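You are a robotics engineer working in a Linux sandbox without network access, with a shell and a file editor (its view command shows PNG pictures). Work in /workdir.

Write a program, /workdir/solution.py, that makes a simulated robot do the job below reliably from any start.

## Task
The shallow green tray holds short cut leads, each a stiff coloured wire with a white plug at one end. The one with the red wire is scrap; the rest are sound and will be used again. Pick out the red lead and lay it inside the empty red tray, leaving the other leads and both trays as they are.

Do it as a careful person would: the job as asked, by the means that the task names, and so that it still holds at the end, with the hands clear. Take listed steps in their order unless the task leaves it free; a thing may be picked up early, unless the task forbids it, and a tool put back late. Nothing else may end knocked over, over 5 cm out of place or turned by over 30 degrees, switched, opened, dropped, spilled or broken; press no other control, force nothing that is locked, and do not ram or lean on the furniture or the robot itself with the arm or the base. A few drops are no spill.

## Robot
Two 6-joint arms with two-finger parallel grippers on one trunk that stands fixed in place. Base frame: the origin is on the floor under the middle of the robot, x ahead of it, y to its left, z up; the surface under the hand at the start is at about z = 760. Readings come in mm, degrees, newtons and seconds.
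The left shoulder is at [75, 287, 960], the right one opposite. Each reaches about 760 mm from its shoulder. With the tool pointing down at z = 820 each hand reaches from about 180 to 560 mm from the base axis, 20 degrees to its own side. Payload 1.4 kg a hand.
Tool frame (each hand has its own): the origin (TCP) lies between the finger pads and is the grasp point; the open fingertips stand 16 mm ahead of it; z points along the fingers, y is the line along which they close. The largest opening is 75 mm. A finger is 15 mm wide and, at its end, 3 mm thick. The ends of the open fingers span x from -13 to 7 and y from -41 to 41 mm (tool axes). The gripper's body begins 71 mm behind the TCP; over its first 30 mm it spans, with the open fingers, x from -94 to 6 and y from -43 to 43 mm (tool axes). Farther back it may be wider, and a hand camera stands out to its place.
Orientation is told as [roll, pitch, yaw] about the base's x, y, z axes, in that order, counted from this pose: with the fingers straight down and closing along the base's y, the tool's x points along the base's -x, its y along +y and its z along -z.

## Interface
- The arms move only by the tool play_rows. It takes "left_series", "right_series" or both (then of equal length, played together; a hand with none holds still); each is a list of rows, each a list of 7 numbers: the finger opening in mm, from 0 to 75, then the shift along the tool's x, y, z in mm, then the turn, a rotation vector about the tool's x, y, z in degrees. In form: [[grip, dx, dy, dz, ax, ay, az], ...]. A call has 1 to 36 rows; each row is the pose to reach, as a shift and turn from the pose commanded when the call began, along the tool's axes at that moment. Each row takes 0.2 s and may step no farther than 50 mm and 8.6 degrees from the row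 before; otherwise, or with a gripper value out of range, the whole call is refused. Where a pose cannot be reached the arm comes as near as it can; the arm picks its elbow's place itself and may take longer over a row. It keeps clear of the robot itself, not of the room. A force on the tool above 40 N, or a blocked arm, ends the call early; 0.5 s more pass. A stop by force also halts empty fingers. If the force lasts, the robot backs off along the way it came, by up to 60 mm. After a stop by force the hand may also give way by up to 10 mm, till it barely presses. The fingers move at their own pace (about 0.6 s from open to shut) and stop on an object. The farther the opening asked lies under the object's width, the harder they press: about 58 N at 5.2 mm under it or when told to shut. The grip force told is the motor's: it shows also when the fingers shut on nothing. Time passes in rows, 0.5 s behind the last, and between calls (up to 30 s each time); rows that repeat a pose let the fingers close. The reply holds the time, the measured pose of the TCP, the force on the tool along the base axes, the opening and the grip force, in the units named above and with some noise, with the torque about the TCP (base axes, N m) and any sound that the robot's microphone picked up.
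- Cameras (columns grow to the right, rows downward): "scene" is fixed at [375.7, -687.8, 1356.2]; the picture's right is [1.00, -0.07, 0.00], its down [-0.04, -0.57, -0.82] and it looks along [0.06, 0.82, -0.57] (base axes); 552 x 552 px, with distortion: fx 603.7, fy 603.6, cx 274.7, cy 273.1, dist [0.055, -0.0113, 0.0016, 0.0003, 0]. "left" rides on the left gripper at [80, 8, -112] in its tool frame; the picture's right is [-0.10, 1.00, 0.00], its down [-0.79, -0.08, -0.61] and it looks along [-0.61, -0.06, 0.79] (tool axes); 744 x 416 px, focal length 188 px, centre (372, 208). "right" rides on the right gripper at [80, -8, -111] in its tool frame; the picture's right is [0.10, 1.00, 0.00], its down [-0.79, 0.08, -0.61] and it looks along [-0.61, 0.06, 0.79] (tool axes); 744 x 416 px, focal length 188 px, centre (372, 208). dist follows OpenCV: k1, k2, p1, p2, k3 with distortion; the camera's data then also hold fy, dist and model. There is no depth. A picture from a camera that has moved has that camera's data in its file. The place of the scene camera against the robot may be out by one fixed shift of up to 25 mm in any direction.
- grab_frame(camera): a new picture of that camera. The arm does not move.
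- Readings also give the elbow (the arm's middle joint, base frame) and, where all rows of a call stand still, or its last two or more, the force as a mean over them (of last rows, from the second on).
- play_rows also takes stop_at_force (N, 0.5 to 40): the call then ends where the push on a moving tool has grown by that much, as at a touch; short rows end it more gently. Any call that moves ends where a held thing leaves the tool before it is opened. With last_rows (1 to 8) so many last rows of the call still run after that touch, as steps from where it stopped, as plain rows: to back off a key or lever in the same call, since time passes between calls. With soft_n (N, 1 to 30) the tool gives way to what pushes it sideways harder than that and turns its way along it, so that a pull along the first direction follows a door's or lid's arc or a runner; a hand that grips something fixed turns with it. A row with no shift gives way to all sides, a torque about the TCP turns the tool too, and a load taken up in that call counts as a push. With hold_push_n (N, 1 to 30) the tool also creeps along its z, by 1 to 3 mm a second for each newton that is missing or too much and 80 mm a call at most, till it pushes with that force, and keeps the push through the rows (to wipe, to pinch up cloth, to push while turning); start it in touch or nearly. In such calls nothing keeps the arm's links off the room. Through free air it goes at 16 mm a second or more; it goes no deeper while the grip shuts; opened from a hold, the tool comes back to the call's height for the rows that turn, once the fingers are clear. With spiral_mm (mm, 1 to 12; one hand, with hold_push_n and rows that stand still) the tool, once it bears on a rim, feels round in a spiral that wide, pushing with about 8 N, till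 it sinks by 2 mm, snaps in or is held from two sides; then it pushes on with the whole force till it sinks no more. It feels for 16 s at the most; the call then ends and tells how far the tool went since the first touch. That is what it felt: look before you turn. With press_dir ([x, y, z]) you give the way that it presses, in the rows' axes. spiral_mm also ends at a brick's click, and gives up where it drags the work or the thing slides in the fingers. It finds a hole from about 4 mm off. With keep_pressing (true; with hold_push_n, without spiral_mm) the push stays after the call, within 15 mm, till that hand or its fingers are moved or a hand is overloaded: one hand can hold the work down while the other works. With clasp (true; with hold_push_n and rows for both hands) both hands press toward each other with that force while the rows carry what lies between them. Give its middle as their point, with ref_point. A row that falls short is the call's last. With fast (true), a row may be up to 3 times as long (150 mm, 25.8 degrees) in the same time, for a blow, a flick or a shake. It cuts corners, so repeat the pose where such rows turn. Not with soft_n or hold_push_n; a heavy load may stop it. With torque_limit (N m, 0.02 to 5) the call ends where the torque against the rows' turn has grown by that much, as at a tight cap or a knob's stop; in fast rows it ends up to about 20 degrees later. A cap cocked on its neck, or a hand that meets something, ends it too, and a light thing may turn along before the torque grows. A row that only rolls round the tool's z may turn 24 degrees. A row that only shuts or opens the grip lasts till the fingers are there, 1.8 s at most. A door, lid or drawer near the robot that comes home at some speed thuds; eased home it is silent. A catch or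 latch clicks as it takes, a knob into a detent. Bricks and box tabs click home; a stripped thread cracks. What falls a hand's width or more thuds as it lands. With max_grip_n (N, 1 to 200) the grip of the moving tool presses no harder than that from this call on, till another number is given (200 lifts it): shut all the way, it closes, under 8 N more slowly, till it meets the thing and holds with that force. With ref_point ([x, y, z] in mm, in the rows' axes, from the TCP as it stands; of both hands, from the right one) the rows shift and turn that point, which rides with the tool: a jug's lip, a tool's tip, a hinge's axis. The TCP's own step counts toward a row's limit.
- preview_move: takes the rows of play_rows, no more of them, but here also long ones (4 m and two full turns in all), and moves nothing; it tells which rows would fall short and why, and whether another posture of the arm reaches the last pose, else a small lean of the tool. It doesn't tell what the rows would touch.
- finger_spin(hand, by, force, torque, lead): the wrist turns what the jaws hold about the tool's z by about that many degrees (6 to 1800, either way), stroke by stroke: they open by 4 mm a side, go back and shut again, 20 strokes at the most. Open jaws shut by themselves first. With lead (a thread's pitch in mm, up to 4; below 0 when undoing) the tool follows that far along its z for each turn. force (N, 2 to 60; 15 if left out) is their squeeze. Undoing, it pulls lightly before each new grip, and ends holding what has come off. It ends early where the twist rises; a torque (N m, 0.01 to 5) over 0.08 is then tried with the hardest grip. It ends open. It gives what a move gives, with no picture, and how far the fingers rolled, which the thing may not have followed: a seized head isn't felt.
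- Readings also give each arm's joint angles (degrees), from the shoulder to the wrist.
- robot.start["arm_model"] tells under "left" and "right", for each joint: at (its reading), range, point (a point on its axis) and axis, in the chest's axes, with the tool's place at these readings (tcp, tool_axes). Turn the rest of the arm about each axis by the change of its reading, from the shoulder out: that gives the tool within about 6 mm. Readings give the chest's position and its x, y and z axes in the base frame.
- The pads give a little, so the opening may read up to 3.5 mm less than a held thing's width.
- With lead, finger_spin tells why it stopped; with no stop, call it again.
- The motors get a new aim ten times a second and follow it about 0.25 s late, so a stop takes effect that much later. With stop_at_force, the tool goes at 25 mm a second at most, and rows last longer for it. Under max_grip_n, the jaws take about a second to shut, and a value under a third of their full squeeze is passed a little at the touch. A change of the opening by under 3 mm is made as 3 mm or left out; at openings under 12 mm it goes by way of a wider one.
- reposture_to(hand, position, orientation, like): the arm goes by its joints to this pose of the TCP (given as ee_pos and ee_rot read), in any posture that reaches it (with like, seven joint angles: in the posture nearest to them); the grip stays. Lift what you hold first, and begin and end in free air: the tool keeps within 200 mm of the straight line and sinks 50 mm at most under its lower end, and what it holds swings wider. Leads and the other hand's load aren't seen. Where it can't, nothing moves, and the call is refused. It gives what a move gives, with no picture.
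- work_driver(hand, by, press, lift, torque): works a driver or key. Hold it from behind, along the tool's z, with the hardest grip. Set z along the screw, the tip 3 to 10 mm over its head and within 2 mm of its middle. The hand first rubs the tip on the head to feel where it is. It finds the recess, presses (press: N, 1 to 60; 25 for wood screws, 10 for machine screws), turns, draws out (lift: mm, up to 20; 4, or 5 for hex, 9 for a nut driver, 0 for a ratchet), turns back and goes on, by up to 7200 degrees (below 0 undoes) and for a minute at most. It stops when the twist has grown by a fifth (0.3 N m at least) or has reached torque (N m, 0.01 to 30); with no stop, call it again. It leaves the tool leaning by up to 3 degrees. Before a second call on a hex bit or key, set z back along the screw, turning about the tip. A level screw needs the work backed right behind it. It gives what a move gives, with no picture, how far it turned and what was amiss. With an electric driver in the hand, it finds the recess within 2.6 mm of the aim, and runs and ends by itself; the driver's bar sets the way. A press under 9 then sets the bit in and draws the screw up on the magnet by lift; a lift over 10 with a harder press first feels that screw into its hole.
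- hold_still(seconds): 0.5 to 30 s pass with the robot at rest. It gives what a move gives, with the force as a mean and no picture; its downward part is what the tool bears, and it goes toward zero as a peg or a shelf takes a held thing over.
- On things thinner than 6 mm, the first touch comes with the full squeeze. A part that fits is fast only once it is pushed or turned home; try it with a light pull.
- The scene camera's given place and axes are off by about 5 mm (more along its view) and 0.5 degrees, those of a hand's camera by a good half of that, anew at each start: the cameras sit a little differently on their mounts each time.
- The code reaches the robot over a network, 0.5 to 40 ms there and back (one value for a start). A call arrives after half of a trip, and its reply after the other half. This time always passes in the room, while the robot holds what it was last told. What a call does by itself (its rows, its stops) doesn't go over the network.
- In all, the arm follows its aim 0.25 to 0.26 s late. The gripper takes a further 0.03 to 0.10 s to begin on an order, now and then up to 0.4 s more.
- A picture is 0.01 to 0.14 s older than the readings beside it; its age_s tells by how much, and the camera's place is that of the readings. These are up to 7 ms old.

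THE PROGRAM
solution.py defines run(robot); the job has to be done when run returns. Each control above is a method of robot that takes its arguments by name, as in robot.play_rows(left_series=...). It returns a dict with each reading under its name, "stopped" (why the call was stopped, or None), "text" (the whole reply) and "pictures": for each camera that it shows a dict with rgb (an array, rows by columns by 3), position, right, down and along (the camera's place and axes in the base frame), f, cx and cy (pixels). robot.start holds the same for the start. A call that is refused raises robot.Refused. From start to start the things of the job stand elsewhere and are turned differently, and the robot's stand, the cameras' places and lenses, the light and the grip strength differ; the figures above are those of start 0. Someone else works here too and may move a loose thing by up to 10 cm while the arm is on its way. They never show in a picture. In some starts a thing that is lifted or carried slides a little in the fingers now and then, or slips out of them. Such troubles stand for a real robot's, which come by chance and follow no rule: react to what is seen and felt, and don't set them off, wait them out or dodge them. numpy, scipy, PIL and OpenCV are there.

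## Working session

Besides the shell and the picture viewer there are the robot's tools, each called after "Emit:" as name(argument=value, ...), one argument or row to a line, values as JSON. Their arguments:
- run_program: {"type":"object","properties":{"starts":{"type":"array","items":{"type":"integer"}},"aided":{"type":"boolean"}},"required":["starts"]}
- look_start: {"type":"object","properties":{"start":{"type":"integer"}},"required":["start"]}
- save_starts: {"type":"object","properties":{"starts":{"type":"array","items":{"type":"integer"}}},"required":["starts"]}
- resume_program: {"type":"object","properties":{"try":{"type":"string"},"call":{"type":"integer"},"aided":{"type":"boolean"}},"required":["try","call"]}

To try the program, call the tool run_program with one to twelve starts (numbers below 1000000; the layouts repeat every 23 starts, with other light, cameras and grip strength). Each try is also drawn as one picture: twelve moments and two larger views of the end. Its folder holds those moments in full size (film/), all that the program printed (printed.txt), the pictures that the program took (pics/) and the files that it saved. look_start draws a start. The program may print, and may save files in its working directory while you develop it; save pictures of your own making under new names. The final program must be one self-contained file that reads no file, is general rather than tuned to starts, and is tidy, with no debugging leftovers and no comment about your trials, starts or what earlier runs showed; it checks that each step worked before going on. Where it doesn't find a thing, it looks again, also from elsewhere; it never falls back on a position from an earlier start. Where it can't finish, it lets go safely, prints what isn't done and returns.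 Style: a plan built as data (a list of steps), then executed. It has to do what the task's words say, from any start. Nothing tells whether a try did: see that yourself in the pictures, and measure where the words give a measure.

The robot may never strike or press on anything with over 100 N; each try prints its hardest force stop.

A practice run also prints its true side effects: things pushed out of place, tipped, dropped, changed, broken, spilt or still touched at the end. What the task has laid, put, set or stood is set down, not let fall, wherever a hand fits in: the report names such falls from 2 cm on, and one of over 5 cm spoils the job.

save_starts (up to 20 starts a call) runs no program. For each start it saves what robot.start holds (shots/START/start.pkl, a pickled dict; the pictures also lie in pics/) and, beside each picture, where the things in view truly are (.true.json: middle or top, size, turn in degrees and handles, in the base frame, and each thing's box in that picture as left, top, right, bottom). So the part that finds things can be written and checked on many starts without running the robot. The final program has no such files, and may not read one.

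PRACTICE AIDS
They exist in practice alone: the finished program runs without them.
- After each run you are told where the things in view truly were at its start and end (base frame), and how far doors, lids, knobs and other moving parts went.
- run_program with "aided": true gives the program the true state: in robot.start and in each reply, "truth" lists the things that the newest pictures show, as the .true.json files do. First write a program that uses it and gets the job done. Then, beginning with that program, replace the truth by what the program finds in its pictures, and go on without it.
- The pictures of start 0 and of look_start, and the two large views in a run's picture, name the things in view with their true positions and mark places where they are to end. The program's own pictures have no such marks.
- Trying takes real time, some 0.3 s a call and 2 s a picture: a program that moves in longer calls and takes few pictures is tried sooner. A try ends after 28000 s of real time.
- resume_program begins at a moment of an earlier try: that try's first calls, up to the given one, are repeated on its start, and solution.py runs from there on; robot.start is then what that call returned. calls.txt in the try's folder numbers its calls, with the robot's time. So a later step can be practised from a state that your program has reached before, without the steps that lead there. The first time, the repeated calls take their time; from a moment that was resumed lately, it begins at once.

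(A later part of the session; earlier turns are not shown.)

View /workdir/runs/021_start229/film.png

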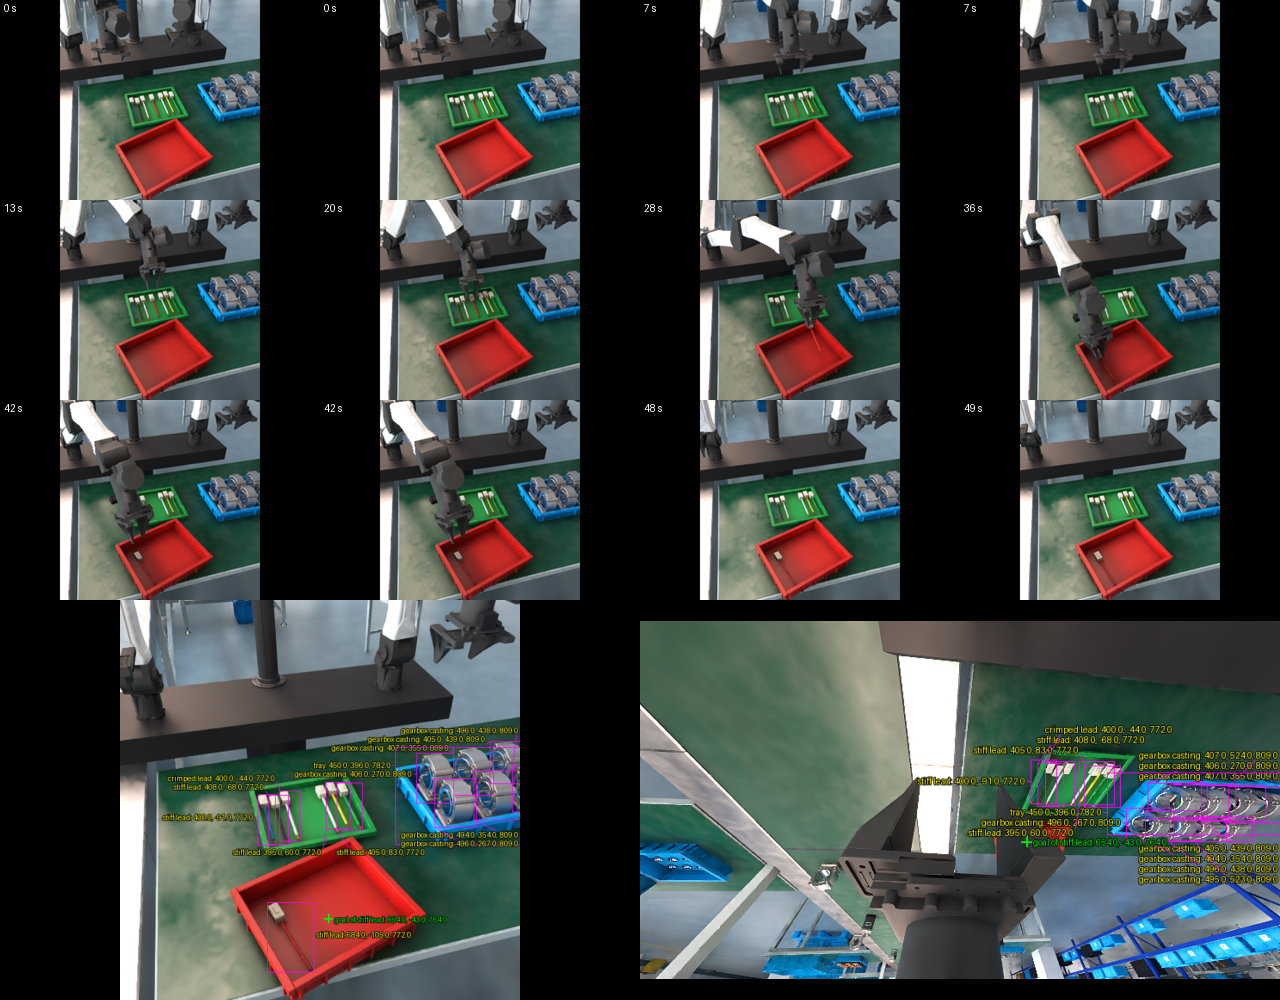

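View /workdir/runs/021_start224/film.png

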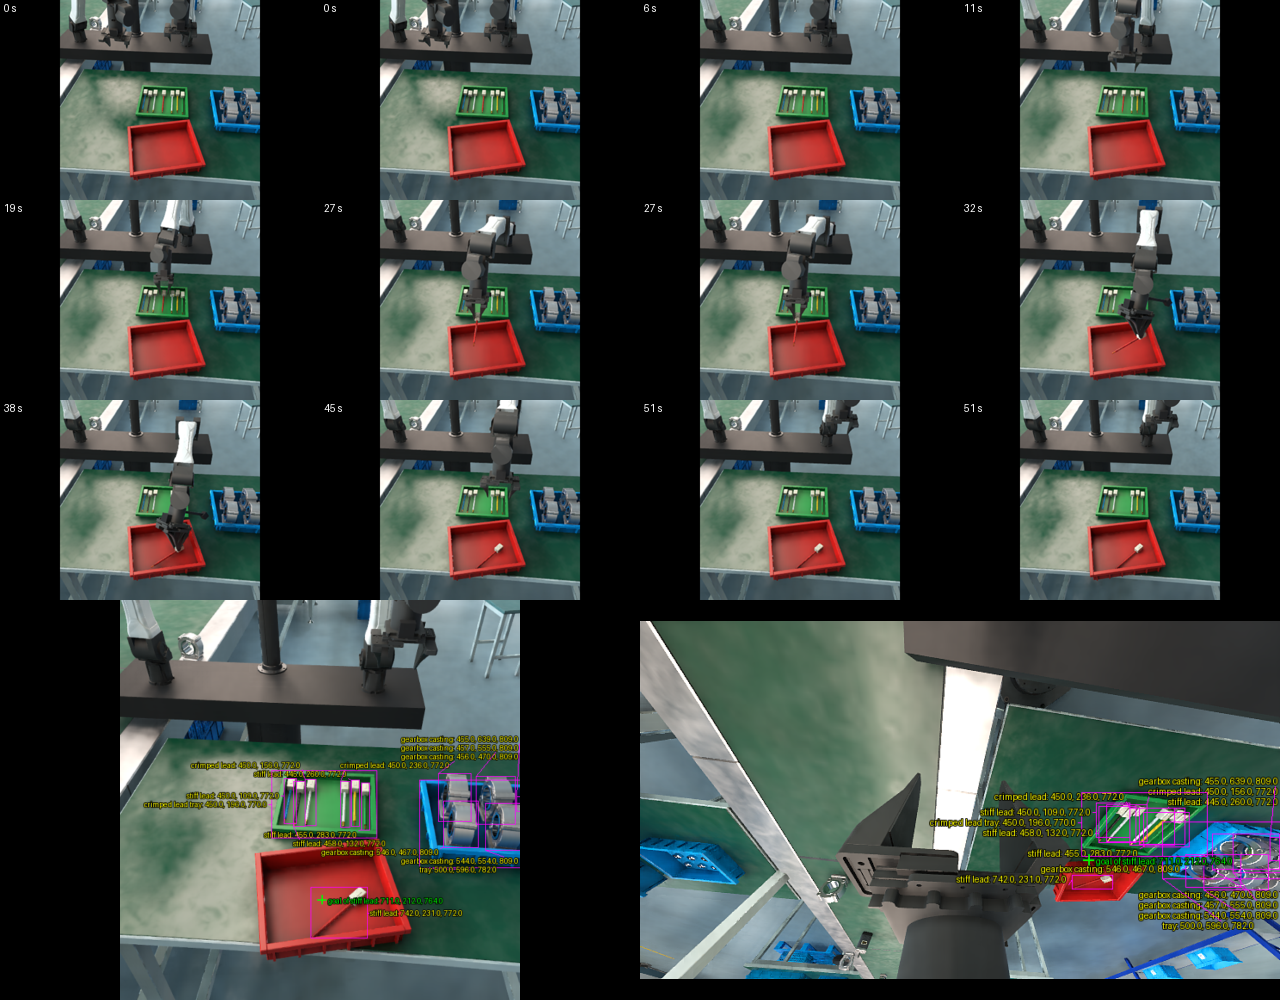

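```bash
cd /workdir && for d in runs/020_start* runs/021_start*; do cmp -s solution.py $d/solution.py && s=same || s=DIFF; echo "$d $s: $(tr '\n' '|' < $d/printed.txt | cut -c1-160)"; done
```

```text
runs/020_start207 same: Done: the red lead lies in the red tray.|
runs/020_start208 same: Done: the red lead lies in the red tray.|
runs/020_start209 same: Done: the red lead lies in the red tray.|
runs/020_start210 same: Done: the red lead lies in the red tray.|
runs/020_start211 same: Done: the red lead lies in the red tray.|
runs/020_start212 same: Done: the red lead lies in the red tray.|
runs/020_start213 same: Done: the red lead lies in the red tray.|
runs/020_start214 same: Done: the red lead lies in the red tray.|
runs/020_start215 same: Done: the red lead lies in the red tray.|
runs/020_start216 same: Done: the red lead lies in the red tray.|
runs/020_start217 same: Done: the red lead lies in the red tray.|
runs/020_start218 same: Done: the red lead lies in the red tray.|
runs/021_start219 same: Done: the red lead lies in the red tray.|
runs/021_start220 same: Done: the red lead lies in the red tray.|
runs/021_start221 same: Done: the red lead lies in the red tray.|
runs/021_start222 same: Done: the red lead lies in the red tray.|
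runs/021_start223 same: Done: the red lead lies in the red tray.|
runs/021_start224 same: Done: the red lead lies in the red tray.|
runs/021_start225 same: Done: the red lead lies in the red tray.|
runs/021_start226 same: Done: the red lead lies in the red tray.|
runs/021_start227 same: Done: the red lead lies in the red tray.|
runs/021_start228 same: Done: the red lead lies in the red tray.|
runs/021_start229 same: Done: the red lead lies in the red tray.|
```

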